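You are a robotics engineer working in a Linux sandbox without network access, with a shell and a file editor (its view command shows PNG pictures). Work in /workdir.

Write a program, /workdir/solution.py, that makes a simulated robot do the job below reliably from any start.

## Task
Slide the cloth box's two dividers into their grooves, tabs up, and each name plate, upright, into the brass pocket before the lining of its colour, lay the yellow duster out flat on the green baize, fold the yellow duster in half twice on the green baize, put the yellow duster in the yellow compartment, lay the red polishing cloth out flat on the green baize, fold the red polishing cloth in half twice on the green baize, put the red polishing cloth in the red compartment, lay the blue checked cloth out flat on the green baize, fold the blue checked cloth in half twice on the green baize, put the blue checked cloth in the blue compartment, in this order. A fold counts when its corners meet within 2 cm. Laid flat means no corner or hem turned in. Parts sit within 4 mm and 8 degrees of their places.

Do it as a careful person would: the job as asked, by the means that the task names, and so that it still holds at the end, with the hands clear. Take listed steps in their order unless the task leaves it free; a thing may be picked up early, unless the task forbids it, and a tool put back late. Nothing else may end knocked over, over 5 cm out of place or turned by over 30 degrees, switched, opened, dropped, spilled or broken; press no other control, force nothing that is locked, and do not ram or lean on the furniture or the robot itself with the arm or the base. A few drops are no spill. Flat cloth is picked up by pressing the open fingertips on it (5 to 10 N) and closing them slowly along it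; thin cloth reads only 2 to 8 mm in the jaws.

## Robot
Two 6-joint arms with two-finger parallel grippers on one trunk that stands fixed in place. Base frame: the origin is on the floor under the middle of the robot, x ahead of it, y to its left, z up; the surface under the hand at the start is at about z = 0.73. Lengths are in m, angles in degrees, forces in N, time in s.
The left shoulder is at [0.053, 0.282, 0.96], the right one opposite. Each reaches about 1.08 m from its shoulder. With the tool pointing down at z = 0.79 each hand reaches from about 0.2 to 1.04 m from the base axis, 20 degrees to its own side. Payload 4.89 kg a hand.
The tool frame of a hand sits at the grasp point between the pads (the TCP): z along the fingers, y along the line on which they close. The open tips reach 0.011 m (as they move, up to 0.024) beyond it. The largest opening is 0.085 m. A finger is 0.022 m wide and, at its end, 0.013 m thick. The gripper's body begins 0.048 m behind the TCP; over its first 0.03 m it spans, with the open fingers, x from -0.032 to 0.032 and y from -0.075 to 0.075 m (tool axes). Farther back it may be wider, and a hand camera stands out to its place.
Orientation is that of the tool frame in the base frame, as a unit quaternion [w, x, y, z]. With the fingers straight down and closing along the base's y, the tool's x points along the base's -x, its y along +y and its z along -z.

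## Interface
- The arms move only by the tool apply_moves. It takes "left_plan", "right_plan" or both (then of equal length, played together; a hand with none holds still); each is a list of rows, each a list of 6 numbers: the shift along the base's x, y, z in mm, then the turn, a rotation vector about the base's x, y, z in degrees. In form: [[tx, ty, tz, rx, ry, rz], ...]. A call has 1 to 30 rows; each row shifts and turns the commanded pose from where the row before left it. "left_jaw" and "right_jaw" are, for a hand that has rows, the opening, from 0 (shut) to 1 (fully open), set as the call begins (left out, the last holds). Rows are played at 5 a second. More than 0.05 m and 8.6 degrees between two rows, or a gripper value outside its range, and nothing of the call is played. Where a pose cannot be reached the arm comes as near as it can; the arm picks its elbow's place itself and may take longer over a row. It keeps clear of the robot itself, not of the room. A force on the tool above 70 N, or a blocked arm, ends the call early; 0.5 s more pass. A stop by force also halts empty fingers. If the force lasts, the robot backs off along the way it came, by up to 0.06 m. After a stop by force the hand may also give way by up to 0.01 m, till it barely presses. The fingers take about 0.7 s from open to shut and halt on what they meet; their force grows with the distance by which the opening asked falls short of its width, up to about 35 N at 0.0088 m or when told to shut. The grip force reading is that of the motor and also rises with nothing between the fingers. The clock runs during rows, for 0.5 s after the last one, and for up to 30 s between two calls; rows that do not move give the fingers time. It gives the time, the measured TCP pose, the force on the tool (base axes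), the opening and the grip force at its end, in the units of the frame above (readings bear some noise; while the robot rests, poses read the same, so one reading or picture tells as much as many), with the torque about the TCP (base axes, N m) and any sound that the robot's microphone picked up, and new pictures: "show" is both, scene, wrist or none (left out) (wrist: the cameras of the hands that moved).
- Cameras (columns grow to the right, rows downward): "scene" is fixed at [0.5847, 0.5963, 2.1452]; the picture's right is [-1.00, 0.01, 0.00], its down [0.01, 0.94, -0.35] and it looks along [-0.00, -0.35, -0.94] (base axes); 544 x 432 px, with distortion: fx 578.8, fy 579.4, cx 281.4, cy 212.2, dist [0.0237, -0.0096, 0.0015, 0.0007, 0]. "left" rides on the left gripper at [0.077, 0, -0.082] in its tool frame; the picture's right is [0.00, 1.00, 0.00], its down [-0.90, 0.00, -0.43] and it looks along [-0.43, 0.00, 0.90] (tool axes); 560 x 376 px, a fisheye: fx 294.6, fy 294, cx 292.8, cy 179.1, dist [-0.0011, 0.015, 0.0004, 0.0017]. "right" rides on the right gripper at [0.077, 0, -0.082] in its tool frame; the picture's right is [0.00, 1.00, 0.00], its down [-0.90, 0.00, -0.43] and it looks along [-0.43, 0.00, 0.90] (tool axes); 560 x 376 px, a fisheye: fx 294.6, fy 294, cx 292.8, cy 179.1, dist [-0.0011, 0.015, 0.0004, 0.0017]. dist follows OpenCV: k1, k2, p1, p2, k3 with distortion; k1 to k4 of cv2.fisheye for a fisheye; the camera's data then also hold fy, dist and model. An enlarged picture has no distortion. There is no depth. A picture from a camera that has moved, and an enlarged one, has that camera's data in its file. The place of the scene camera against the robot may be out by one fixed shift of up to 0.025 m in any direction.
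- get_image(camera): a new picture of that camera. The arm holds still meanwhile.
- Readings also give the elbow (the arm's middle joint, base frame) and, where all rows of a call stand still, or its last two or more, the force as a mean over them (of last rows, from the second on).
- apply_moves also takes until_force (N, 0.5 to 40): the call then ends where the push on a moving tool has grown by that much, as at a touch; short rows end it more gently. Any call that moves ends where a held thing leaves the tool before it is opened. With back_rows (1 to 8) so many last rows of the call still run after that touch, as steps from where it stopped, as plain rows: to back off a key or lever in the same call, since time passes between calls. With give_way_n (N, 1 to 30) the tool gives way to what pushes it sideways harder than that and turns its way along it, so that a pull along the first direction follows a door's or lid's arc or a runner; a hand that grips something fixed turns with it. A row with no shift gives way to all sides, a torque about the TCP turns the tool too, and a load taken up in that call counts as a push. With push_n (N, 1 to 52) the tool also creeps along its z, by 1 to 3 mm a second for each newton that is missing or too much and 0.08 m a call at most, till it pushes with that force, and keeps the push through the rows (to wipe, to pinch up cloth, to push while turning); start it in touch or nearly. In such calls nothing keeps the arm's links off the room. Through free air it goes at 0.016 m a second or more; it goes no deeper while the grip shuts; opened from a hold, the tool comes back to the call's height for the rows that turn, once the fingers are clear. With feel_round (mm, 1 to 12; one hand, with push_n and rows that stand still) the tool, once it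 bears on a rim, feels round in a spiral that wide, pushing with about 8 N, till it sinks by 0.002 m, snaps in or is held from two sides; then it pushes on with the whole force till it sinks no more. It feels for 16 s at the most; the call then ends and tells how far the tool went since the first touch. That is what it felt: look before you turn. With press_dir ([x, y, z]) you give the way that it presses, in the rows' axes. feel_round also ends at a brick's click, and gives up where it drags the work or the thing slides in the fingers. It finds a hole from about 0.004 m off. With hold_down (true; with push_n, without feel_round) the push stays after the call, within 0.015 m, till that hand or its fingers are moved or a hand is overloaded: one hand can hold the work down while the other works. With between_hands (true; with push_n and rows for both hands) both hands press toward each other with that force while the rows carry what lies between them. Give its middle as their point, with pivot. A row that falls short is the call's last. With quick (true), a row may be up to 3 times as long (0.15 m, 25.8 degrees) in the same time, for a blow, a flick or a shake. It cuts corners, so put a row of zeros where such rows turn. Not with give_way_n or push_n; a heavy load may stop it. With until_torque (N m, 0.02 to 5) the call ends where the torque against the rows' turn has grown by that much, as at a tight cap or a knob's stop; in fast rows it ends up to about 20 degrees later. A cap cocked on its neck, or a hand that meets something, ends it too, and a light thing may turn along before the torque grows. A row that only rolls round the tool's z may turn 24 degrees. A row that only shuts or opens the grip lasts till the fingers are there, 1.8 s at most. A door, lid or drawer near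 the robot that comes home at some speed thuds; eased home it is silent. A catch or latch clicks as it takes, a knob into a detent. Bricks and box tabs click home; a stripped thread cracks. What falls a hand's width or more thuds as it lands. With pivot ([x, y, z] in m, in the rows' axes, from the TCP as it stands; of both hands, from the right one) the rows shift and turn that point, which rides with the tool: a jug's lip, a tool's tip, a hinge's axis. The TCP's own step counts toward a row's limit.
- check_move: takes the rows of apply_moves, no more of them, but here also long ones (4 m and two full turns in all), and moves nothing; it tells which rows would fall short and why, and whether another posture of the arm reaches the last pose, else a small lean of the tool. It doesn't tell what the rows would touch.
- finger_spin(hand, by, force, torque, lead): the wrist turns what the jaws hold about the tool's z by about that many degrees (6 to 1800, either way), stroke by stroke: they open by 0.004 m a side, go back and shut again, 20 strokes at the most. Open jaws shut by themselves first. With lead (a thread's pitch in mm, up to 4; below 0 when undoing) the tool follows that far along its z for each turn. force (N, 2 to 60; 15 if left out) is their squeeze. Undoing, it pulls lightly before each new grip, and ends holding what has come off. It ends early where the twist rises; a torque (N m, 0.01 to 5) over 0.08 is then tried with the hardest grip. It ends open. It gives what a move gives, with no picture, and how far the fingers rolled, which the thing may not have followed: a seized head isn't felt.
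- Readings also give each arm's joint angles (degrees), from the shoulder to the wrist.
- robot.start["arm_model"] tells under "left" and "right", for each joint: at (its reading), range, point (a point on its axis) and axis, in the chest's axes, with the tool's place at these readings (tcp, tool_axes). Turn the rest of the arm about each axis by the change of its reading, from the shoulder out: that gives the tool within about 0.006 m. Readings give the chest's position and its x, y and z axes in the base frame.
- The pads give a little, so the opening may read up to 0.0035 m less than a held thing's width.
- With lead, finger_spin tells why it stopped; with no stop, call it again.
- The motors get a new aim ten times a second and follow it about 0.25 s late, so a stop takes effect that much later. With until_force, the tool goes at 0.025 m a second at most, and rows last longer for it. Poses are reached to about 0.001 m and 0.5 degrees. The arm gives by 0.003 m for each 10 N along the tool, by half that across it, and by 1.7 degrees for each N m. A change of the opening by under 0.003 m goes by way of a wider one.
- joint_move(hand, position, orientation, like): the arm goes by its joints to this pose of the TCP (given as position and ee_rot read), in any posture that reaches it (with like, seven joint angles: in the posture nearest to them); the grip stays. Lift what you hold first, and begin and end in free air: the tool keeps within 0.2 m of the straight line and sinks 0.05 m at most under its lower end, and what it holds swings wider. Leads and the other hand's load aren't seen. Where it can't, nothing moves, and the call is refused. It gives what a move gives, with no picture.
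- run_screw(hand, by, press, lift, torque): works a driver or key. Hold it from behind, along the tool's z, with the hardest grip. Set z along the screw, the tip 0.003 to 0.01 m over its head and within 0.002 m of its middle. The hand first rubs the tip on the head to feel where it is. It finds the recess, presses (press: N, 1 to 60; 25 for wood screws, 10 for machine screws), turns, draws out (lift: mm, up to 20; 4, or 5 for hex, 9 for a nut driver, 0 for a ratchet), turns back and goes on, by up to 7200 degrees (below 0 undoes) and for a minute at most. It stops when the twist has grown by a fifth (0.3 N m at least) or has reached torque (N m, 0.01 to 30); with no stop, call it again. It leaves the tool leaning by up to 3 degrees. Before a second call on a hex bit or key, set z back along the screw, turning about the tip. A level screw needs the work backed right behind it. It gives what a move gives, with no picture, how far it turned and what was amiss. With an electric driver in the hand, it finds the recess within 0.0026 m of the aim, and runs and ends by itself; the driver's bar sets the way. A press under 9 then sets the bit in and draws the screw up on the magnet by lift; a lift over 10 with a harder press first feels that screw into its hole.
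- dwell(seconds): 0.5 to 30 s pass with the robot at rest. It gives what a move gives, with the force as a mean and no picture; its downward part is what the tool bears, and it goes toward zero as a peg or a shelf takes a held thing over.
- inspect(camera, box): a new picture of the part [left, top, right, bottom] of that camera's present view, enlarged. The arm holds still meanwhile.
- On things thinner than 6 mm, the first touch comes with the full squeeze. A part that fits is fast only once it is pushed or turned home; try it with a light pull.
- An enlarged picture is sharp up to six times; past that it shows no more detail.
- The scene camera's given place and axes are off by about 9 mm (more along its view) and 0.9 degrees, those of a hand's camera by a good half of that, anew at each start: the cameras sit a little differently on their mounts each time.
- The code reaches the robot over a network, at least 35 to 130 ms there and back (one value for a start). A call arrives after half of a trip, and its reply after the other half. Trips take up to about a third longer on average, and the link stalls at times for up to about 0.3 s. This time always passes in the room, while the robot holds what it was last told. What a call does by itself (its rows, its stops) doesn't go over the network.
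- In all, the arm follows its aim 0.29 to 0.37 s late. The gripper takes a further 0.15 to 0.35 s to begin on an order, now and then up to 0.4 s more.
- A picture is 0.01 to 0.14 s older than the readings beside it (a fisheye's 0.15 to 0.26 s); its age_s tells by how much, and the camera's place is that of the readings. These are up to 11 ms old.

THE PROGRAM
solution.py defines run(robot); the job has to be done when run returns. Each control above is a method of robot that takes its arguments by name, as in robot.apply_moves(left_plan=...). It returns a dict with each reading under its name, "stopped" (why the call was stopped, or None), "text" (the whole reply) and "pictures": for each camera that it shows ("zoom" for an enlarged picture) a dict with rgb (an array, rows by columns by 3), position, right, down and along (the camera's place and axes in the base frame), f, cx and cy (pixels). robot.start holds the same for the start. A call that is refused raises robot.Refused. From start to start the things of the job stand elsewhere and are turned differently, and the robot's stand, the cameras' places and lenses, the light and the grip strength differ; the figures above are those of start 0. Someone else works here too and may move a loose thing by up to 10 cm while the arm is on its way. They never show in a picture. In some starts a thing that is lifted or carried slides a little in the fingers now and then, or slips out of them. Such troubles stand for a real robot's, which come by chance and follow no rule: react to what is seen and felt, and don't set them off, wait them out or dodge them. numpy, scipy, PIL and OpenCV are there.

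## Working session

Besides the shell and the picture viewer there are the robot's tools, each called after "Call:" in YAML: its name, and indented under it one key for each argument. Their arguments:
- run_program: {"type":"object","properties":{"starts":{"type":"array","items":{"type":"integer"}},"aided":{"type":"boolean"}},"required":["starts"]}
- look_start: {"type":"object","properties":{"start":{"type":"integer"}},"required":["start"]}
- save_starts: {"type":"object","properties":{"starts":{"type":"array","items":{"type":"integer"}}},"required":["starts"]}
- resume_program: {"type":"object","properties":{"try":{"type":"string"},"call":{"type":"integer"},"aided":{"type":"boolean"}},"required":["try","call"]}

Start 0 reads:
t: 0.0
left_position: [0.5855, 0.2609, 0.9842]
left_ee_rot: [0.0, 0.0, 1.0, 0.0]
left_contact_force: [-0.2, 0.5, 0.0]
left_wrist_torque: [0.0, -0.02, 0.03]
left_opening: 0.0852
left_grip_force: 0.0
left_joint angles: [2.7, 9.7, 0.0, 103.3, 112.9, 90.0, 2.7]
left_elbow: [0.1333, 0.4082, 1.3785]
right_position: [0.6691, -0.2589, 1.0343]
right_ee_rot: [0.0, 0.0, 1.0, 0.0]
right_contact_force: [-1.0, 0.5, 0.0]
right_wrist_torque: [0.0, -0.01, -0.02]
right_opening: 0.0852
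right_grip_force: 0.1
right_joint angles: [2.5, 18.3, 0.0, 84.6, 102.8, 90.0, 2.5]
right_elbow: [0.1918, -0.4076, 1.3627]
chest position: [-0.0001, -0.0001, 0.9599]
chest axes: [[1.0, 0.0, 0.0], [0.0, 1.0, 0.0], [0.0, 0.0, 1.0]]
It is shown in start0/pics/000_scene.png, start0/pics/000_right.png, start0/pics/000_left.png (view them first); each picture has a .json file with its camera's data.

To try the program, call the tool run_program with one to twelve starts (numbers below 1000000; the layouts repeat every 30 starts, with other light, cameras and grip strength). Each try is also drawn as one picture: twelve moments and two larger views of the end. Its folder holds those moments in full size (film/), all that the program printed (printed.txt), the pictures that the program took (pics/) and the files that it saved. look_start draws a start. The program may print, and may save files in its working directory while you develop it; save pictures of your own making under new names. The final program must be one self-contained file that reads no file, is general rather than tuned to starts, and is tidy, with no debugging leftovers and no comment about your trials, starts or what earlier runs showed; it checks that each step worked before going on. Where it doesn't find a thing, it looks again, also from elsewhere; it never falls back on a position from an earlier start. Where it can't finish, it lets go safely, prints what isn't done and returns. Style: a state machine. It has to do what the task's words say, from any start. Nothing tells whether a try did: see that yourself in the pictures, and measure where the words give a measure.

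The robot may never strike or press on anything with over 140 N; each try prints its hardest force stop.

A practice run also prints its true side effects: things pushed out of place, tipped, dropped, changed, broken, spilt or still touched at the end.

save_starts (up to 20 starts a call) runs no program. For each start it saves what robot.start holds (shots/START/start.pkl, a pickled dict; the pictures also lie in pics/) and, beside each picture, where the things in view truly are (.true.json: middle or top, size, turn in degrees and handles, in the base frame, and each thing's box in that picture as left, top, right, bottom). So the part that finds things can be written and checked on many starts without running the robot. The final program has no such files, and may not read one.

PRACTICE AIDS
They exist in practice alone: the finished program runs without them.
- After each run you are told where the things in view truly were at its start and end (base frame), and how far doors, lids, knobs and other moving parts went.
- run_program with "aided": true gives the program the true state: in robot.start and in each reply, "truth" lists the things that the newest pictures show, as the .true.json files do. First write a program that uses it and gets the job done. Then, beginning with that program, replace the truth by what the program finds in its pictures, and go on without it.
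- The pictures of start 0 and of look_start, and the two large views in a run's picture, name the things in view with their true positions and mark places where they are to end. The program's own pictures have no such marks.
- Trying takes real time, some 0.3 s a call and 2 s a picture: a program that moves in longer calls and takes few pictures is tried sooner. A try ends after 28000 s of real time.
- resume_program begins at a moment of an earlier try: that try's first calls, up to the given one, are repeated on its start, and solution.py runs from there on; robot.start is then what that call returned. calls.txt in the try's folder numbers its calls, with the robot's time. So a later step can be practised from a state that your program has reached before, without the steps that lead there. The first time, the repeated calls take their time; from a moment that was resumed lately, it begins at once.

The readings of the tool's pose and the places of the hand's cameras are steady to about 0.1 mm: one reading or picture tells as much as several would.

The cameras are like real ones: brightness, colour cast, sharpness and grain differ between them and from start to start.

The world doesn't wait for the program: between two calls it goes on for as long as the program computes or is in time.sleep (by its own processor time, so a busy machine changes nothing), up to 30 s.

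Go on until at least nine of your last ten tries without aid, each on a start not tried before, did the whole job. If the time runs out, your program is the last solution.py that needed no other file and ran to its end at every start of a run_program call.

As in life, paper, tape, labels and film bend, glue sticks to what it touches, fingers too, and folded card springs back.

```bash
cd /workdir; ls -laR . | head -50; nproc; free -g; python3 -c "import cv2, numpy, scipy; print(cv2.__version__, numpy.__version__, scipy.__version__)"; pip list 2>/dev/null | head -50
```

```text
.:
total 16
drwxr-xr-x  4 agent agent 4096 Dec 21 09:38 .
drwxr-xr-x 22 root  root  4096 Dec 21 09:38 ..
drwxr-xr-x  2 agent agent 4096 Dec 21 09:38 pics
drwxr-xr-x  3 agent agent 4096 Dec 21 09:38 start0

./pics:
total 8
drwxr-xr-x 2 agent agent 4096 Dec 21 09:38 .
drwxr-xr-x 4 agent agent 4096 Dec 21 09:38 ..

./start0:
total 12
drwxr-xr-x 3 agent agent 4096 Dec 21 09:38 .
drwxr-xr-x 4 agent agent 4096 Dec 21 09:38 ..
drwxr-xr-x 2 agent agent 4096 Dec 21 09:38 pics

./start0/pics:
total 876
drwxr-xr-x 2 agent agent   4096 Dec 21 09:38 .
drwxr-xr-x 3 agent agent   4096 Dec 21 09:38 ..
-rw-r--r-- 1 agent agent    271 Jan  1  1970 000_left.json
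-rw-r--r-- 1 agent agent 281476 Jan  1  1970 000_left.png
-rw-r--r-- 1 agent agent    269 Jan  1  1970 000_right.json
-rw-r--r-- 1 agent agent 274548 Jan  1  1970 000_right.png
-rw-r--r-- 1 agent agent    273 Jan  1  1970 000_scene.json
-rw-r--r-- 1 agent agent 314441 Jan  1  1970 000_scene.png
2
               total        used        free      shared  buff/cache   available
Mem:               3           0           3           0           0           3
Swap:              0           0           0
4.12.0 2.3.5 1.16.1
```

View /workdir/start0/pics/000_scene.png

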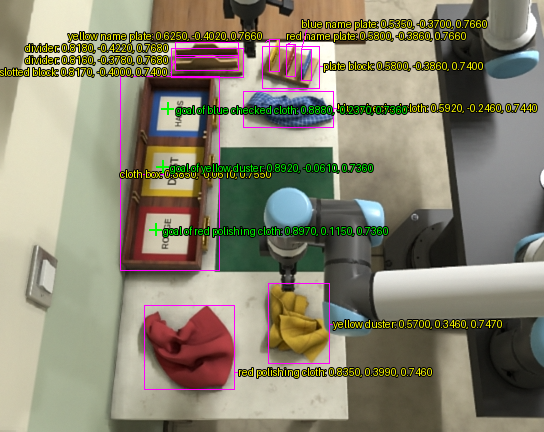

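View /workdir/start0/pics/000_left.png

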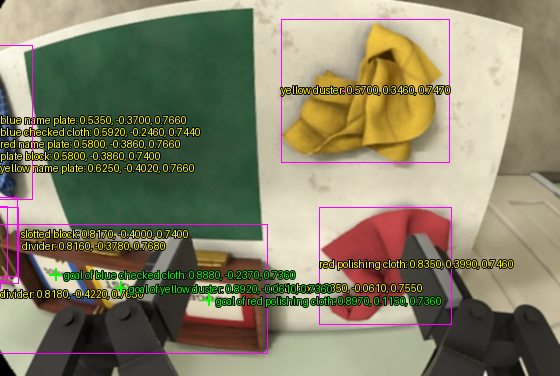

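View /workdir/start0/pics/000_right.png

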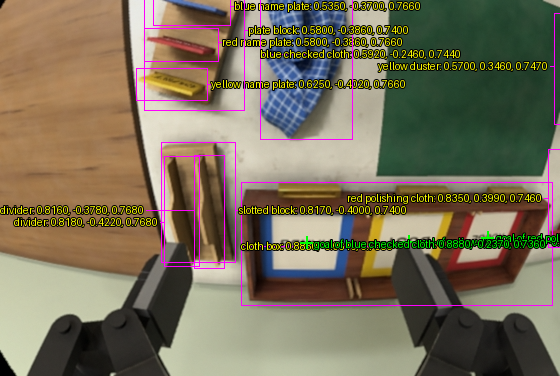

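Call:
save_starts:
  starts: [0,1,2,3,4,5,6,7,8,9,10,11,12,13,14,15,16,17,18,19]

```text
shots/0: start.pkl, pics/000_scene.true.json, pics/000_right.true.json, pics/000_left.true.json
shots/1: start.pkl, pics/000_scene.true.json, pics/000_right.true.json, pics/000_left.true.json
shots/2: start.pkl, pics/000_scene.true.json, pics/000_right.true.json, pics/000_left.true.json
shots/3: start.pkl, pics/000_scene.true.json, pics/000_right.true.json, pics/000_left.true.json
shots/4: start.pkl, pics/000_scene.true.json, pics/000_right.true.json, pics/000_left.true.json
shots/5: start.pkl, pics/000_scene.true.json, pics/000_right.true.json, pics/000_left.true.json
shots/6: start.pkl, pics/000_scene.true.json, pics/000_right.true.json, pics/000_left.true.json
shots/7: start.pkl, pics/000_scene.true.json, pics/000_right.true.json, pics/000_left.true.json
shots/8: start.pkl, pics/000_scene.true.json, pics/000_right.true.json, pics/000_left.true.json
shots/9: start.pkl, pics/000_scene.true.json, pics/000_right.true.json, pics/000_left.true.json
shots/10: start.pkl, pics/000_scene.true.json, pics/000_right.true.json, pics/000_left.true.json
shots/11: start.pkl, pics/000_scene.true.json, pics/000_right.true.json, pics/000_left.true.json
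shots/12: start.pkl, pics/000_scene.true.json, pics/000_right.true.json, pics/000_left.true.json
shots/13: start.pkl, pics/000_scene.true.json, pics/000_right.true.json, pics/000_left.true.json
shots/14: start.pkl, pics/000_scene.true.json, pics/000_right.true.json, pics/000_left.true.json
shots/15: start.pkl, pics/000_scene.true.json, pics/000_right.true.json, pics/000_left.true.json
shots/16: start.pkl, pics/000_scene.true.json, pics/000_right.true.json, pics/000_left.true.json
shots/17: start.pkl, pics/000_scene.true.json, pics/000_right.true.json, pics/000_left.true.json
shots/18: start.pkl, pics/000_scene.true.json, pics/000_right.true.json, pics/000_left.true.json
shots/19: start.pkl, pics/000_scene.true.json, pics/000_right.true.json, pics/000_left.true.json
```

```bash
cd /workdir; cat start0/pics/*.json; echo; ls -R shots | head -30; cat shots/0/pics/*scene*.true.json
```

```text
{"position": [0.5089, 0.2611, 1.067], "right": [-0.0001, 1.0, -0.0009], "down": [0.9022, 0.0004, 0.4311], "along": [0.4311, -0.0008, -0.9022], "f": 294.6, "cx": 292.8, "cy": 179.1, "fy": 294.0, "dist": [-0.0011, 0.015, 0.0004, 0.0017], "model": "fisheye", "age_s": 0.246}{"position": [0.5918, -0.2584, 1.1158], "right": [0.0, 1.0, -0.0007], "down": [0.9025, 0.0003, 0.4306], "along": [0.4306, -0.0007, -0.9025], "f": 294.6, "cx": 292.8, "cy": 179.1, "fy": 294.0, "dist": [-0.0011, 0.015, 0.0004, 0.0017], "model": "fisheye", "age_s": 0.213}{"position": [0.5847, 0.5963, 2.1452], "right": [-1.0, 0.0074, 0.0], "down": [0.0069, 0.9351, -0.3544], "along": [-0.0026, -0.3544, -0.9351], "f": 578.8, "cx": 281.4, "cy": 212.2, "fy": 579.4, "dist": [0.0237, -0.0096, 0.0015, 0.0007, 0], "model": "radial", "age_s": 0.025}
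shots:
0
1
10
11
12
13
14
15
16
17
18
19
2
3
4
5
6
7
8
9

shots/0:
pics
start.pkl

shots/0/pics:
000_left.json
000_left.png
000_left.true.json
{"time_s": 0.0, "things": [{"name": "cloth box", "centre": [0.885, -0.061, 0.755], "size": [0.538, 0.205, 0.05], "yaw": -91.0, "tilt": 0, "foot_top_z": [0.73, 0.78], "box": [120, 76, 219, 270]}, {"name": "divider", "centre": [0.816, -0.378, 0.768], "size": [0.006, 0.174, 0.066], "yaw": -88.0, "tilt": 0, "foot_top_z": [0.735, 0.801], "box": [175, 55, 238, 70]}, {"name": "divider", "centre": [0.818, -0.422, 0.768], "size": [0.006, 0.174, 0.066], "yaw": -88.0, "tilt": 0, "foot_top_z": [0.735, 0.801], "box": [175, 42, 238, 57]}, {"name": "red name plate", "centre": [0.58, -0.386, 0.766], "size": [0.07, 0.004, 0.064], "yaw": -109.0, "tilt": 0, "foot_top_z": [0.734, 0.798], "box": [286, 44, 295, 76]}, {"name": "yellow name plate", "centre": [0.625, -0.402, 0.766], "size": [0.07, 0.004, 0.064], "yaw": -109.0, "tilt": 0, "foot_top_z": [0.734, 0.798], "box": [269, 39, 279, 71]}, {"name": "blue name plate", "centre": [0.535, -0.37, 0.766], "size": [0.07, 0.004, 0.064], "yaw": -109.0, "tilt": 0, "foot_top_z": [0.734, 0.798], "box": [301, 49, 311, 80]}, {"name": "yellow duster", "centre": [0.57, 0.346, 0.747], "corners": [[0.481, 0.345, 0.739], [0.613, 0.244, 0.731], [0.634, 0.4, 0.742], [0.531, 0.436, 0.731]], "top_z": 0.784, "box": [268, 283, 329, 363]}, {"name": "green baize", "top": [0.618, 0.04, 0.73], "size": [0.35, 0.305], "yaw": -90.0}, {"name": "yellow compartment", "top": [0.892, -0.061, 0.736], "size": [0.17, 0.175], "yaw": -91.0}, {"name": "red polishing cloth", "centre": [0.835, 0.399, 0.746], "corners": [[0.736, 0.488, 0.74], [0.785, 0.297, 0.731], [0.934, 0.335, 0.733], [0.858, 0.473, 0.737]], "top_z": 0.777, "box": [144, 305,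 234, 389]}, {"name": "red compartment", "top": [0.897, 0.115, 0.736], "size": [0.17, 0.175], "yaw": -91.0}, {"name": "blue checked cloth", "centre": [0.592, -0.246, 0.744], "corners": [[0.489, -0.289, 0.731], [0.686, -0.292, 0.734], [0.711, -0.264, 0.733], [0.461, -0.217, 0.737]], "top_z": 0.776, "box": [243, 91, 333, 127]}, {"name": "blue compartment", "top": [0.888, -0.237, 0.736], "size": [0.17, 0.175], "yaw": -91.0}, {"name": "plate block", "centre": [0.58, -0.386, 0.74], "size": [0.09, 0.14, 0.02], "yaw": -109.0, "tilt": 0, "foot_top_z": [0.73, 0.75], "box": [262, 46, 319, 88]}, {"name": "slotted block", "centre": [0.817, -0.4, 0.74], "size": [0.08, 0.2, 0.02], "yaw": -88.0, "tilt": 0, "foot_top_z": [0.73, 0.75], "box": [171, 48, 243, 77]}]}
```

Call:
save_starts:
  starts: [20,21,22,23,24,25,26,27,28,29,30,31,32,33,34,35,36,37,38,39]

```text
shots/20: start.pkl, pics/000_scene.true.json, pics/000_right.true.json, pics/000_left.true.json
shots/21: start.pkl, pics/000_scene.true.json, pics/000_right.true.json, pics/000_left.true.json
shots/22: start.pkl, pics/000_scene.true.json, pics/000_right.true.json, pics/000_left.true.json
shots/23: start.pkl, pics/000_scene.true.json, pics/000_right.true.json, pics/000_left.true.json
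shots/24: start.pkl, pics/000_scene.true.json, pics/000_right.true.json, pics/000_left.true.json
shots/25: start.pkl, pics/000_scene.true.json, pics/000_right.true.json, pics/000_left.true.json
shots/26: start.pkl, pics/000_scene.true.json, pics/000_right.true.json, pics/000_left.true.json
shots/27: start.pkl, pics/000_scene.true.json, pics/000_right.true.json, pics/000_left.true.json
shots/28: start.pkl, pics/000_scene.true.json, pics/000_right.true.json, pics/000_left.true.json
shots/29: start.pkl, pics/000_scene.true.json, pics/000_right.true.json, pics/000_left.true.json
shots/30: start.pkl, pics/000_scene.true.json, pics/000_right.true.json, pics/000_left.true.json
shots/31: start.pkl, pics/000_scene.true.json, pics/000_right.true.json, pics/000_left.true.json
shots/32: start.pkl, pics/000_scene.true.json, pics/000_right.true.json, pics/000_left.true.json
shots/33: start.pkl, pics/000_scene.true.json, pics/000_right.true.json, pics/000_left.true.json
shots/34: start.pkl, pics/000_scene.true.json, pics/000_right.true.json, pics/000_left.true.json
shots/35: start.pkl, pics/000_scene.true.json, pics/000_right.true.json, pics/000_left.true.json
shots/36: start.pkl, pics/000_scene.true.json, pics/000_right.true.json, pics/000_left.true.json
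shots/37: start.pkl, pics/000_scene.true.json, pics/000_right.true.json, pics/000_left.true.json
shots/38: start.pkl, pics/000_scene.true.json, pics/000_right.true.json, pics/000_left.true.json
shots/39: start.pkl, pics/000_scene.true.json, pics/000_right.true.json, pics/000_left.true.json
```

```bash
cd /workdir; python3 -c "
import pickle,pprint
s=pickle.load(open('shots/0/start.pkl','rb'))
for k,v in s.items():
    if k=='pictures':
        for c,p in v.items():
            print(c,{a:(b if a!='rgb' else b.shape) for a,b in p.items()})
    else: print(k,':',v)
"; python3 --version; which gcc g++ cc clang; python3 -c "import mujoco" ; python3 -c "import torch"; python3 -c "import matplotlib"; python3 -c "import sklearn"; python3 -c "import numba"; python3 -c "import skimage"; ls $(python3 -c "import numpy,os;print(os.path.dirname(os.path.dirname(numpy.__file__)))")
```

```text
stopped : None
text : t: 0.0
left_position: [0.5855, 0.2609, 0.9842]
left_ee_rot: [0.0, 0.0, 1.0, 0.0]
left_contact_force: [-0.2, 0.5, 0.0]
left_wrist_torque: [0.0, -0.02, 0.03]
left_opening: 0.0852
left_grip_force: 0.0
left_joint angles: [2.7, 9.7, 0.0, 103.3, 112.9, 90.0, 2.7]
left_elbow: [0.1333, 0.4082, 1.3785]
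right_position: [0.6691, -0.2589, 1.0343]
right_ee_rot: [0.0, 0.0, 1.0, 0.0]
right_contact_force: [-1.0, 0.5, 0.0]
right_wrist_torque: [0.0, -0.01, -0.02]
right_opening: 0.0852
right_grip_force: 0.1
right_joint angles: [2.5, 18.3, 0.0, 84.6, 102.8, 90.0, 2.5]
right_elbow: [0.1918, -0.4076, 1.3627]
chest position: [-0.0001, -0.0001, 0.9599]
chest axes: [[1.0, 0.0, 0.0], [0.0, 1.0, 0.0], [0.0, 0.0, 1.0]]
t : 0.0
left_position : [0.5855, 0.2609, 0.9842]
left_ee_rot : [0.0, 0.0, 1.0, 0.0]
left_contact_force : [-0.2, 0.5, 0.0]
left_wrist_torque : [0.0, -0.02, 0.03]
left_opening : 0.0852
left_grip_force : 0.0
left_joint angles : [2.7, 9.7, 0.0, 103.3, 112.9, 90.0, 2.7]
left_elbow : [0.1333, 0.4082, 1.3785]
right_position : [0.6691, -0.2589, 1.0343]
right_ee_rot : [0.0, 0.0, 1.0, 0.0]
right_contact_force : [-1.0, 0.5, 0.0]
right_wrist_torque : [0.0, -0.01, -0.02]
right_opening : 0.0852
right_grip_force : 0.1
right_joint angles : [2.5, 18.3, 0.0, 84.6, 102.8, 90.0, 2.5]
right_elbow : [0.1918, -0.4076, 1.3627]
chest position : [-0.0001, -0.0001, 0.9599]
chest axes : [[1.0, 0.0, 0.0], [0.0, 1.0, 0.0], [0.0, 0.0, 1.0]]
scene {'position': array([0.5847, 0.5963, 2.1452]), 'right': array([-1.    ,  0.0074,  0.    ]), 'down': array([ 0.0069,  0.9351, -0.3544]), 'along': array([-0.0026, -0.3544, -0.9351]), 'f': 578.8, 'cx': 281.4, 'cy': 212.2, 'fy': 579.4, 'dist': array([ 0.0237, -0.0096,  0.0015,  0.0007,  0.    ]), 'model': 'radial', 'age_s': 0.025, 'rgb': (432, 544, 3)}
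right {'position': array([ 0.5918, -0.2584,  1.1158]), 'right': array([ 0.e+00,  1.e+00, -7.e-04]), 'down': array([9.025e-01, 3.000e-04, 4.306e-01]), 'along': array([ 4.306e-01, -7.000e-04, -9.025e-01]), 'f': 294.6, 'cx': 292.8, 'cy': 179.1, 'fy': 294.0, 'dist': array([-0.0011,  0.015 ,  0.0004,  0.0017]), 'model': 'fisheye', 'age_s': 0.213, 'rgb': (376, 560, 3)}
left {'position': array([0.5089, 0.2611, 1.067 ]), 'right': array([-1.e-04,  1.e+00, -9.e-04]), 'down': array([9.022e-01, 4.000e-04, 4.311e-01]), 'along': array([ 4.311e-01, -8.000e-04, -9.022e-01]), 'f': 294.6, 'cx': 292.8, 'cy': 179.1, 'fy': 294.0, 'dist': array([-0.0011,  0.015 ,  0.0004,  0.0017]), 'model': 'fisheye', 'age_s': 0.246, 'rgb': (376, 560, 3)}
arm_model : {'left': {'at': [2.7, 9.67, 0.0, 103.26, 112.95, 89.98, 2.71], 'range': [[-170.0, 170.0], [-95.0, 112.0], [0.0, 0.0], [2.0, 164.0], [-66.0, 273.0], [-170.0, 170.0], [-175.0, 175.0]], 'point': [[0.06, 0.42, 0.0], [0.0535, 0.2822, 0.0], [0.0535, 0.2822, 0.0], [0.131, 0.4096, 0.419], [0.4916, 0.3926, 0.2662], [0.4857, 0.2658, 0.2662], [0.5856, 0.261, 0.1663]], 'axis': [[0.0, 0.0, -1.0], [0.0471, 0.9989, 0.0], [0.0, 0.0, 0.0], [0.0471, 0.9989, 0.0], [-0.0471, -0.9989, 0.0], [0.9989, -0.0471, 0.0004], [-0.0003, 0.0003, 1.0]], 'slides': [False, False, False, False, False, False, False], 'tcp': [0.5856, 0.261, 0.0242], 'tool_axes': [[-1.0, -0.0002, -0.0003], [-0.0002, 1.0, -0.0003], [0.0003, -0.0003, -1.0]]}, 'right': {'at': [2.54, 18.29, 0.0, 84.55, 102.85, 90.0, 2.54], 'range': [[-170.0, 170.0], [-95.0, 112.0], [0.0, 0.0], [2.0, 164.0], [-66.0, 273.0], [-170.0, 170.0], [-175.0, 175.0]], 'point': [[0.06, -0.42, 0.0], [0.0539, -0.2821, 0.0], [0.0539, -0.2821, 0.0], [0.193, -0.4071, 0.4035], [0.5748, -0.3902, 0.3164], [0.5692, -0.2633, 0.3164], [0.6691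, -0.2589, 0.2164]], 'axis': [[0.0, 0.0, 1.0], [-0.0443, 0.999, 0.0], [0.0, 0.0, 0.0], [-0.0443, 0.999, 0.0], [0.0443, -0.999, 0.0], [-0.999, -0.0443, 0.0], [0.0, 0.0, -1.0]], 'slides': [False, False, False, False, False, False, False], 'tcp': [0.6691, -0.2589, 0.0743], 'tool_axes': [[-1.0, 0.0, 0.0], [0.0, 1.0, 0.0], [0.0, 0.0, -1.0]]}}
Python 3.13.15
OpenGL
PIL
__pycache__
absl
absl_py-2.2.2.dist-info
etils
etils-1.12.0.dist-info
fsspec
fsspec-2024.12.0.dist-info
glfw
glfw-2.10.0.dist-info
importlib_resources
importlib_resources-6.4.4.dist-info
mujoco
mujoco-3.10.0.dist-info
mujoco.libs
numpy
numpy-2.3.5.dist-info
numpy.libs
pillow-12.3.0.dist-info
pillow.libs
pyopengl-3.1.10.dist-info
scipy
scipy-1.16.1.dist-info
scipy.libs
typing_extensions-4.15.0.dist-info
typing_extensions.py
zipp
zipp-3.21.0.dist-infowhich: no gcc in (/usr/local/sbin:/usr/local/bin:/usr/sbin:/usr/bin:/sbin:/bin)
which: no g++ in (/usr/local/sbin:/usr/local/bin:/usr/sbin:/usr/bin:/sbin:/bin)
which: no cc in (/usr/local/sbin:/usr/local/bin:/usr/sbin:/usr/bin:/sbin:/bin)
which: no clang in (/usr/local/sbin:/usr/local/bin:/usr/sbin:/usr/bin:/sbin:/bin)
Traceback (most recent call last):
  File "<string>", line 1, in <module>
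    import torch
ModuleNotFoundError: No module named 'torch'
Traceback (most recent call last):
  File "<string>", line 1, in <module>
    import matplotlib
ModuleNotFoundError: No module named 'matplotlib'
Traceback (most recent call last):
  File "<string>", line 1, in <module>
    import sklearn
ModuleNotFoundError: No module named 'sklearn'
Traceback (most recent call last):
  File "<string>", line 1, in <module>
    import numba
ModuleNotFoundError: No module named 'numba'
Traceback (most recent call last):
  File "<string>", line 1, in <module>
    import skimage
ModuleNotFoundError: No module named 'skimage'
```

```bash
cd /workdir; mkdir -p v; cat > mont.py <<'E'
import pickle,cv2,numpy as np,sys
ims=[pickle.load(open(f'shots/{i}/start.pkl','rb'))['pictures']['scene']['rgb'] for i in range(40)]
print(set(i.shape for i in ims))
for k in range(0,36,12):
    rows=[np.hstack([cv2.resize(im,(544,432)) for im in ims[k+r*4:k+r*4+4]]) for r in range(3)]
    cv2.imwrite(f'v/m{k}.png',np.vstack(rows)[...,::-1])
E
python3 mont.py
```

```text
{(432, 544, 3)}
```

View /workdir/v/m0.png

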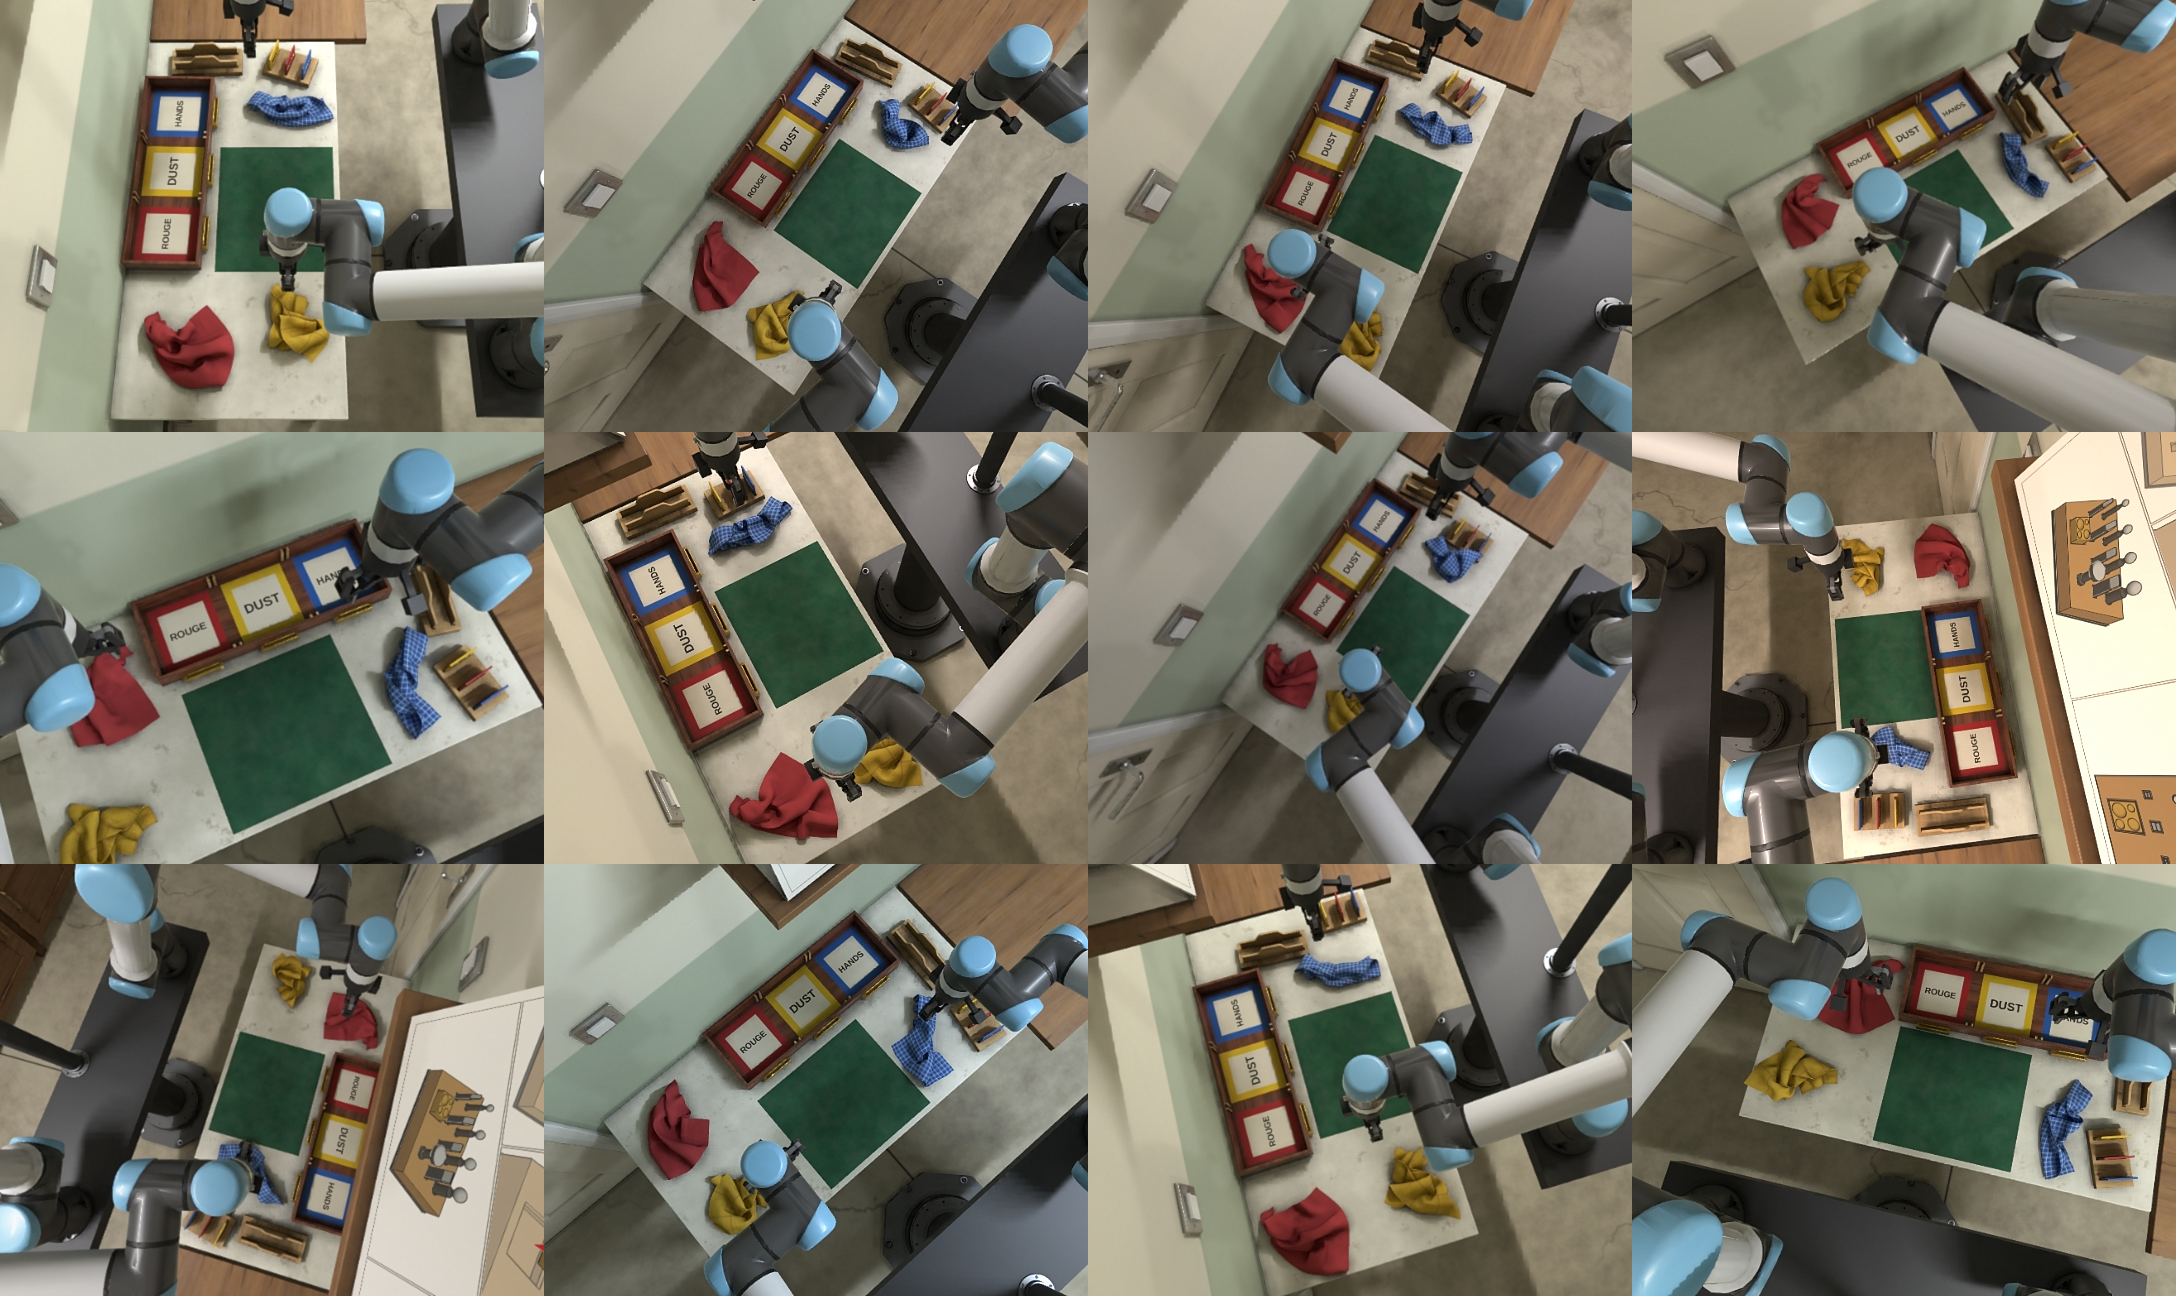

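View /workdir/v/m12.png

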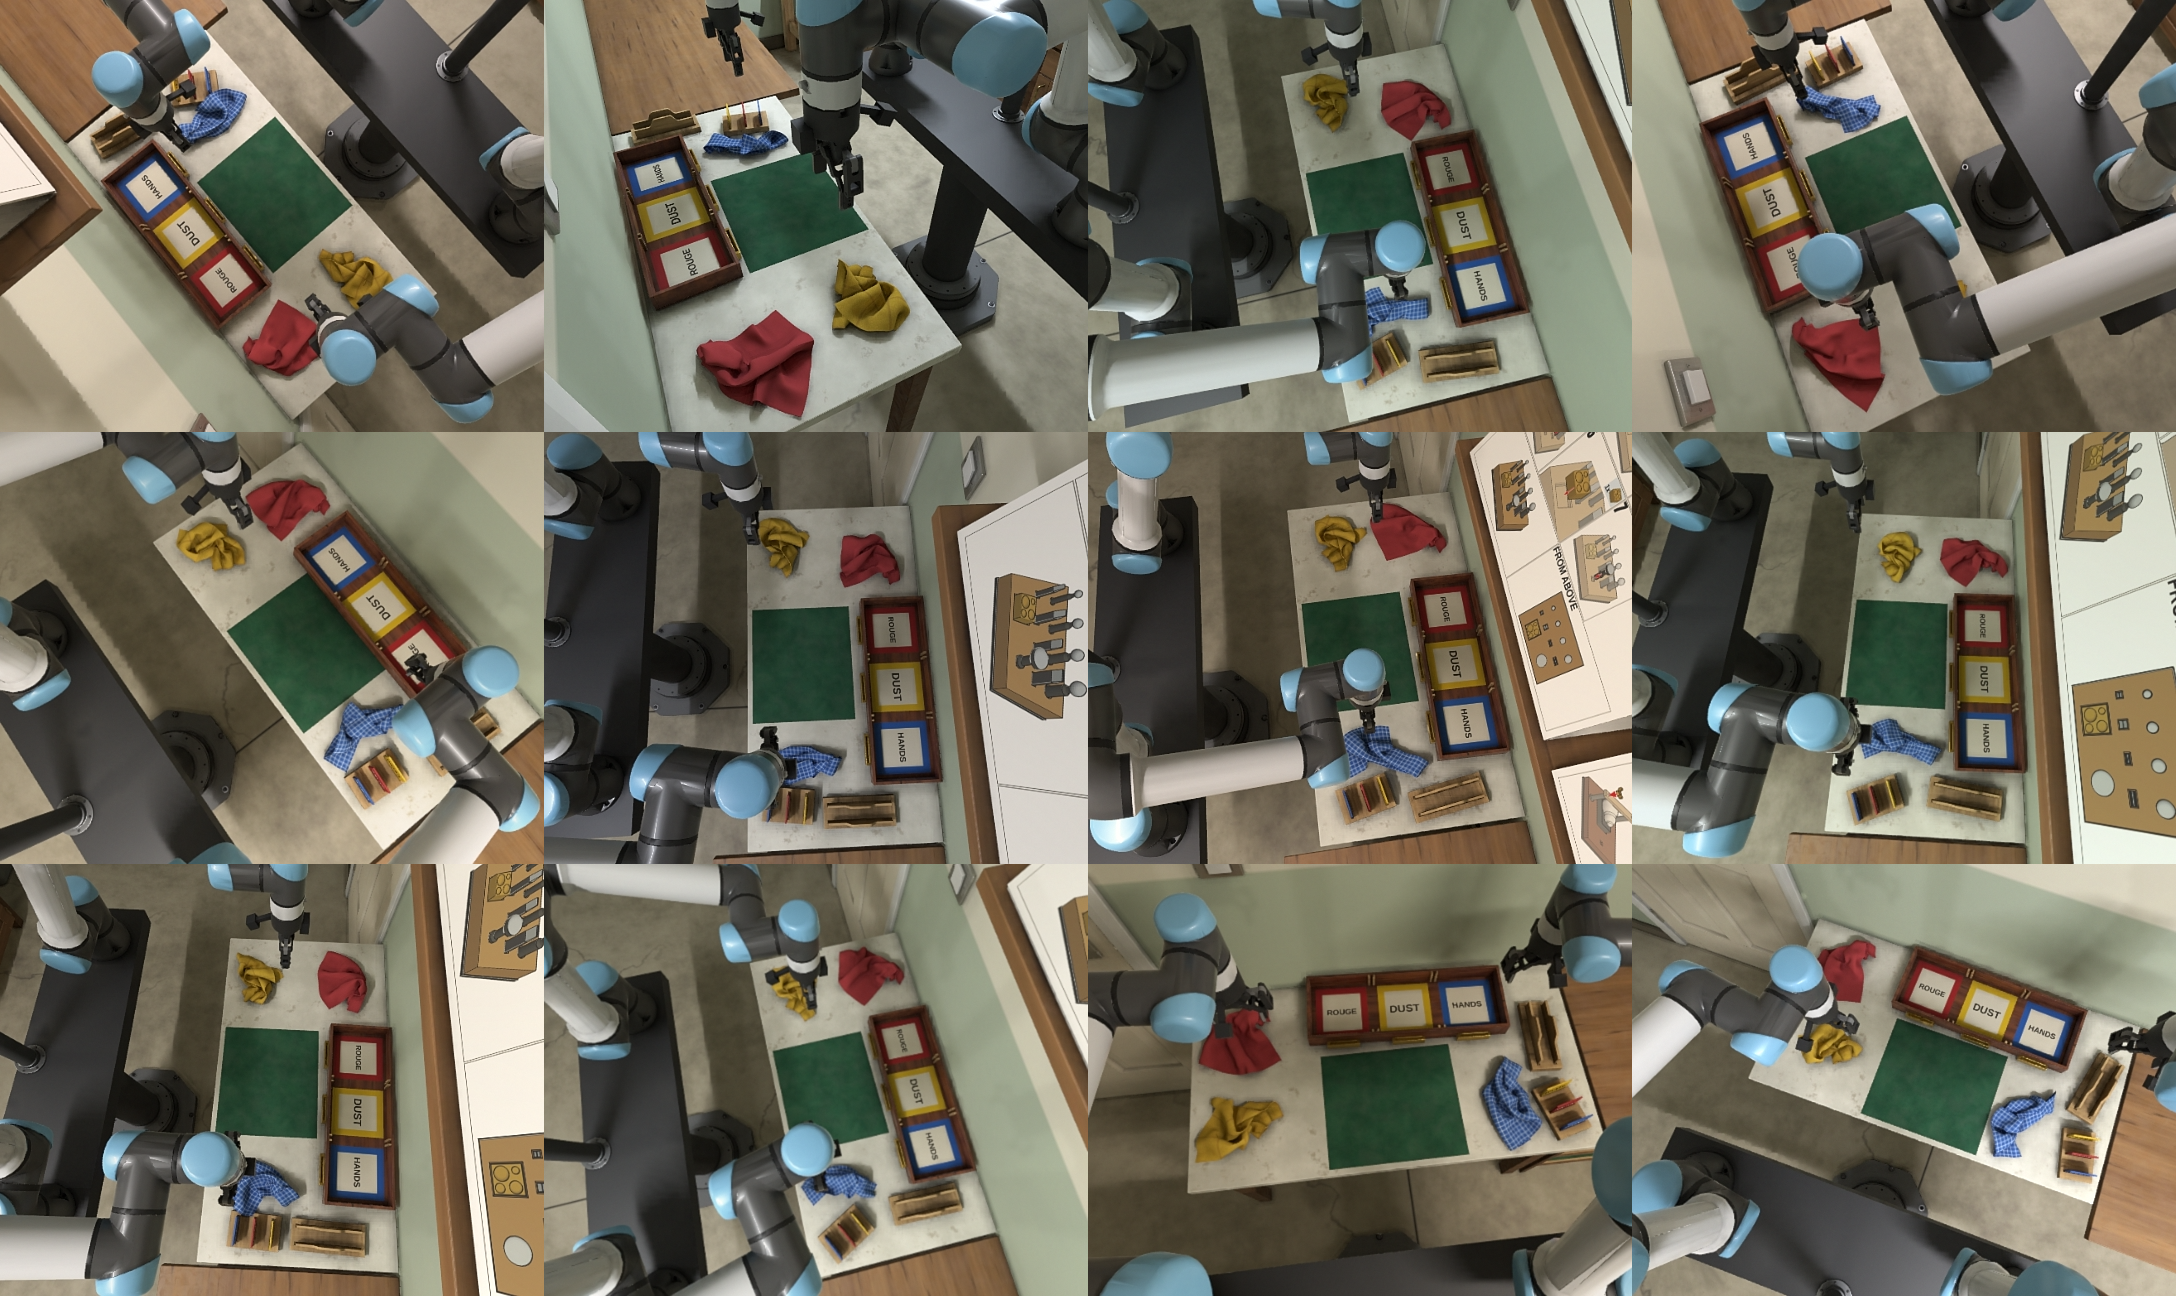

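```bash
cd /workdir; cat > tab.py <<'E'
import json,pickle,numpy as np,glob
for i in range(30):
    T={}
    for f in glob.glob(f'shots/{i}/pics/*.true.json'):
        seen={}
        for t in json.load(open(f))['things']:
            n=t['name']; 
            if n=='divider': n+=str(t['centre'][1])
            T[n]=t
    s=pickle.load(open(f'shots/{i}/start.pkl','rb'))
    o=f'{i:2d}'
    for n in ['cloth box','green baize','slotted block','plate block']:
        t=T.get(n)
        if t is None: o+=' | -';continue
        c=t.get('centre',t.get('top')); o+=f" | {c[0]:.3f} {c[1]:.3f} {t['yaw']:.0f}"
    o+=f" z{T['green baize']['top'][2]} sz{T['green baize']['size']} {T['cloth box']['size']}"
    o+=' '+''.join(k[0] for k in sorted(['red','yellow','blue'],key=lambda k:-T[k+' compartment']['top'][1]))
    o+=' '+''.join(k[0] for k in sorted(['red','yellow','blue'],key=lambda k:T.get(k+' name plate',{'centre':[9]})['centre'][0]))
    for n in ['yellow duster','red polishing cloth','blue checked cloth']:
        o+=' '+str(T[n]['centre'][:2]) if n in T else ' -'
    print(o, s['chest position'][2])
E
python3 tab.py
```

```text
 0 | 0.885 -0.061 -91 | 0.618 0.040 -90 | 0.817 -0.400 -88 | 0.580 -0.386 -109 z0.73 sz[0.35, 0.305] [0.538, 0.205, 0.05] ryb bry [0.57, 0.346] [0.835, 0.399] [0.592, -0.246] 0.9599
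 1 | 0.886 -0.194 -89 | 0.618 -0.110 -90 | - | 0.580 -0.530 -99 z0.73 sz[0.35, 0.305] [0.538, 0.205, 0.05] ryb bry [0.6, 0.272] [0.848, 0.239] [0.639, -0.41] 0.9601
 2 | 0.830 -0.139 -88 | 0.568 -0.060 -90 | 0.766 -0.505 -87 | 0.522 -0.473 -104 z0.73 sz[0.35, 0.305] [0.538, 0.205, 0.05] ryb bry [0.49, 0.344] [0.8, 0.322] [0.563, -0.331] 0.96
 3 | 0.737 0.276 -90 | 0.467 0.340 -90 | 0.613 -0.072 -96 | 0.410 -0.113 -92 z0.73 sz[0.35, 0.305] [0.538, 0.205, 0.05] ryb bry [0.438, 0.699] [0.695, 0.666] [0.478, 0.039] 0.9601
 4 | 0.788 0.026 -91 | 0.517 0.090 -90 | 0.668 -0.330 -101 | 0.452 -0.309 -79 z0.73 sz[0.35, 0.305] [0.538, 0.205, 0.05] ryb bry [0.457, 0.5] [0.738, 0.412] [0.511, -0.19] 0.9601
 5 | 0.784 -0.007 -91 | 0.518 0.090 -90 | 0.704 -0.362 -92 | 0.499 -0.309 -89 z0.73 sz[0.35, 0.305] [0.538, 0.205, 0.05] ryb bry [0.498, 0.48] [0.77, 0.473] [0.514, -0.196] 0.96
 6 | 0.785 -0.162 -90 | 0.518 -0.060 -90 | 0.701 -0.507 -84 | 0.508 -0.443 -92 z0.73 sz[0.35, 0.305] [0.538, 0.205, 0.05] ryb bry [0.527, 0.243] [0.765, 0.269] [0.52, -0.344] 0.9601
 7 | 0.906 -0.059 91 | 0.667 0.040 -90 | 0.808 -0.407 -91 | 0.608 -0.370 -94 z0.73 sz[0.35, 0.305] [0.538, 0.205, 0.05] byr bry [0.623, 0.388] [0.91, 0.385] [0.654, -0.219] 0.96
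 8 | 0.783 0.000 -90 | 0.518 0.090 -90 | 0.655 -0.339 -92 | 0.458 -0.347 -102 z0.73 sz[0.35, 0.305] [0.538, 0.205, 0.05] ryb bry [0.481, 0.491] [0.741, 0.401] [0.541, -0.172] 0.9599
 9 | 0.844 -0.056 -90 | 0.567 0.040 -90 | 0.741 -0.390 -92 | 0.495 -0.380 -99 z0.73 sz[0.35, 0.305] [0.538, 0.205, 0.05] ryb bry [0.547, 0.398] [0.809, 0.426] [0.559, -0.237] 0.96
10 | 0.789 0.030 -89 | 0.518 0.090 -90 | 0.655 -0.303 -94 | 0.438 -0.361 -88 z0.73 sz[0.35, 0.305] [0.538, 0.205, 0.05] ryb bry [0.462, 0.443] [0.778, 0.482] [0.499, -0.184] 0.96
11 | 0.727 -0.144 -89 | 0.467 -0.060 -90 | 0.625 -0.491 -87 | 0.403 -0.461 -73 z0.73 sz[0.35, 0.305] [0.538, 0.205, 0.05] ryb bry [0.433, 0.346] [0.692, 0.239] [0.454, -0.337] 0.96
12 | 0.775 -0.135 -91 | 0.518 -0.060 -90 | 0.729 -0.489 -100 | 0.494 -0.454 -122 z0.73 sz[0.35, 0.305] [0.538, 0.205, 0.05] ryb bry [0.494, 0.265] [0.787, 0.284] [0.522, -0.349] 0.9601
13 | 0.881 -0.098 -89 | 0.618 -0.010 -90 | 0.834 -0.469 -91 | 0.600 -0.395 -104 z0.73 sz[0.35, 0.305] [0.538, 0.205, 0.05] ryb bry [0.574, 0.332] [0.835, 0.371] [0.641, -0.282] 0.96
14 | 0.827 -0.247 -91 | 0.568 -0.160 -90 | 0.714 -0.598 -96 | 0.503 -0.548 -76 z0.73 sz[0.35, 0.305] [0.538, 0.205, 0.05] ryb bry [0.532, 0.234] [0.804, 0.148] [0.557, -0.435] 0.9601
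15 | 0.786 -0.100 -90 | 0.518 -0.010 -90 | 0.693 -0.460 -85 | 0.491 -0.411 -85 z0.73 sz[0.35, 0.305] [0.538, 0.205, 0.05] ryb bry [0.459, 0.358] [0.779, 0.318] [0.537, -0.287] 0.96
16 | 0.851 -0.037 90 | 0.618 -0.010 -90 | 0.781 -0.446 -92 | 0.545 -0.385 -95 z0.73 sz[0.35, 0.305] [0.538, 0.205, 0.05] byr bry [0.578, 0.392] [0.847, 0.361] [0.604, -0.269] 0.9599
17 | 0.893 -0.195 -90 | 0.618 -0.110 -90 | 0.764 -0.536 -90 | 0.567 -0.511 -97 z0.73 sz[0.35, 0.305] [0.538, 0.205, 0.05] ryb bry [0.563, 0.276] [0.852, 0.211] [0.612, -0.402] 0.96
18 | 0.886 -0.092 -91 | 0.617 -0.010 -90 | 0.799 -0.456 -82 | 0.582 -0.428 -78 z0.73 sz[0.35, 0.305] [0.538, 0.205, 0.05] ryb bry [0.599, 0.364] [0.838, 0.369] [0.65, -0.326] 0.9601
19 | 0.930 -0.136 -89 | 0.668 -0.060 -90 | 0.878 -0.476 -97 | 0.632 -0.492 -68 z0.73 sz[0.35, 0.305] [0.538, 0.205, 0.05] ryb bry [0.639, 0.279] [0.909, 0.285] [0.696, -0.344] 0.9599
20 | 0.884 -0.100 -92 | 0.618 -0.010 -90 | 0.802 -0.450 -92 | 0.601 -0.444 -94 z0.73 sz[0.35, 0.305] [0.538, 0.205, 0.05] ryb bry [0.556, 0.335] [0.863, 0.335] [0.616, -0.322] 0.9598
21 | 0.882 -0.029 -92 | 0.618 0.040 -90 | - | 0.567 -0.383 -63 z0.73 sz[0.35, 0.305] [0.538, 0.205, 0.05] ryb bry [0.589, 0.404] [0.862, 0.422] [0.59, -0.245] 0.96
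22 | 0.782 -0.131 -92 | 0.518 -0.060 -90 | 0.662 -0.481 -93 | 0.454 -0.485 -75 z0.73 sz[0.35, 0.305] [0.538, 0.205, 0.05] ryb bry [0.504, 0.33] [0.753, 0.325] [0.496, -0.359] 0.9602
23 | 0.774 -0.131 -92 | 0.518 -0.060 -90 | 0.664 -0.498 -103 | 0.462 -0.498 -80 z0.73 sz[0.35, 0.305] [0.538, 0.205, 0.05] ryb bry [0.524, 0.267] [0.769, 0.327] [0.5, -0.318] 0.9598
24 | 0.833 -0.100 -90 | 0.568 -0.010 -90 | - | 0.529 -0.405 -75 z0.73 sz[0.35, 0.305] [0.538, 0.205, 0.05] ryb bry [0.528, 0.33] [0.822, 0.321] [0.578, -0.28] 0.9602
25 | 0.771 -0.009 -95 | 0.517 0.040 -90 | 0.658 -0.387 -83 | 0.447 -0.402 -100 z0.73 sz[0.35, 0.305] [0.538, 0.205, 0.05] ryb bry [0.485, 0.428] [0.729, 0.422] [0.504, -0.219] 0.96
26 | 0.828 -0.334 -93 | 0.568 -0.260 -90 | 0.750 -0.701 -93 | 0.523 -0.661 -62 z0.73 sz[0.35, 0.305] [0.538, 0.205, 0.05] ryb bry [0.501, 0.082] [0.797, 0.087] [0.578, -0.532] 0.96
27 | 0.883 -0.072 -88 | 0.618 -0.010 -90 | 0.840 -0.447 -83 | 0.636 -0.420 -55 z0.73 sz[0.35, 0.305] [0.538, 0.205, 0.05] ryb bry [0.552, 0.397] [0.836, 0.317] [0.634, -0.297] 0.9601
28 | 0.760 -0.083 -84 | 0.517 -0.010 -90 | 0.736 -0.452 -91 | 0.540 -0.439 -96 z0.73 sz[0.35, 0.305] [0.538, 0.205, 0.05] ryb bry [0.484, 0.405] [0.74, 0.354] [0.504, -0.269] 0.9601
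29 | 0.789 -0.082 -90 | 0.517 -0.010 -90 | 0.654 -0.430 -95 | 0.448 -0.461 -91 z0.73 sz[0.35, 0.305] [0.538, 0.205, 0.05] ryb bry [0.469, 0.329] [0.772, 0.346] [0.504, -0.308] 0.9599
```

```bash
cd /workdir; cat > solution.py <<'E'
import numpy as np, time, pickle, os
from scipy.spatial.transform import Rotation as Rot
def run(robot):
    s=robot.start
    print(os.getcwd(), [m for m in dir(robot) if not m.startswith('_')])
    print(s.get('truth'))
    T={t['name']:t for t in s['truth']['things']} if isinstance(s['truth'],dict) else {t['name']:t for t in s['truth']}
    st={'r':s}
    def goto(hand,p,yaw=0,show=None):
        r=st['r']
        cur=np.array(r[hand+'_position']); q=r[hand+'_ee_rot']
        R0=Rot.from_quat([q[1],q[2],q[3],q[0]])
        R1=Rot.from_euler('z',yaw,degrees=True)*Rot.from_quat([0,1,0,0])
        rv=(R1*R0.inv()).as_rotvec(degrees=True)
        d=(np.array(p)-cur)*1000
        n=int(max(np.linalg.norm(d)/45,np.linalg.norm(rv)/8))+1
        rows=[list(d/n)+list(rv/n)]*n
        t0=time.time()
        st['r']=robot.apply_moves(**{hand+'_plan':[[float(x) for x in r] for r in rows]})
        print('move',time.time()-t0,st['r']['t'],st['r'][hand+'_position'],st['r']['stopped'])
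    def pic(cam,box=None):
        t0=time.time()
        r=robot.get_image(camera=cam) if box is None else robot.inspect(camera=cam,box=box)
        print('pic',time.time()-t0,{k:{a:(b if a!='rgb' else b.shape) for a,b in v.items()} for k,v in r['pictures'].items()})
        print(r['text'])
        return r
    b=np.array(T['cloth box']['centre'])
    goto('left',[0.55,0.45,1.0])
    goto('right',b+[0.0,-0.09,0.13])
    pic('right')
    pic('right',[200,40,340,140])
    goto('right',b+[-0.08,-0.09,0.11])
    pic('right')
    goto('right',b+[-0.05,-0.09,0.11],90)
    pic('right')
    p=np.array(T['plate block']['centre'])
    goto('right',p+[0,0,0.14],0)
    pic('right')
    goto('right',p+[0,0.02,0.14],-90)
    pic('right')
    p=np.array(T['slotted block']['centre'])
    goto('right',p+[0,0.03,0.14],-90)
    pic('right')
    goto('right',p+[0,0.0,0.14],0)
    pic('right')
    pic('scene',[110,70,230,280])
    pic('left')
    pic('left',[200,40,400,200])
E
```

```text
(no output)
```

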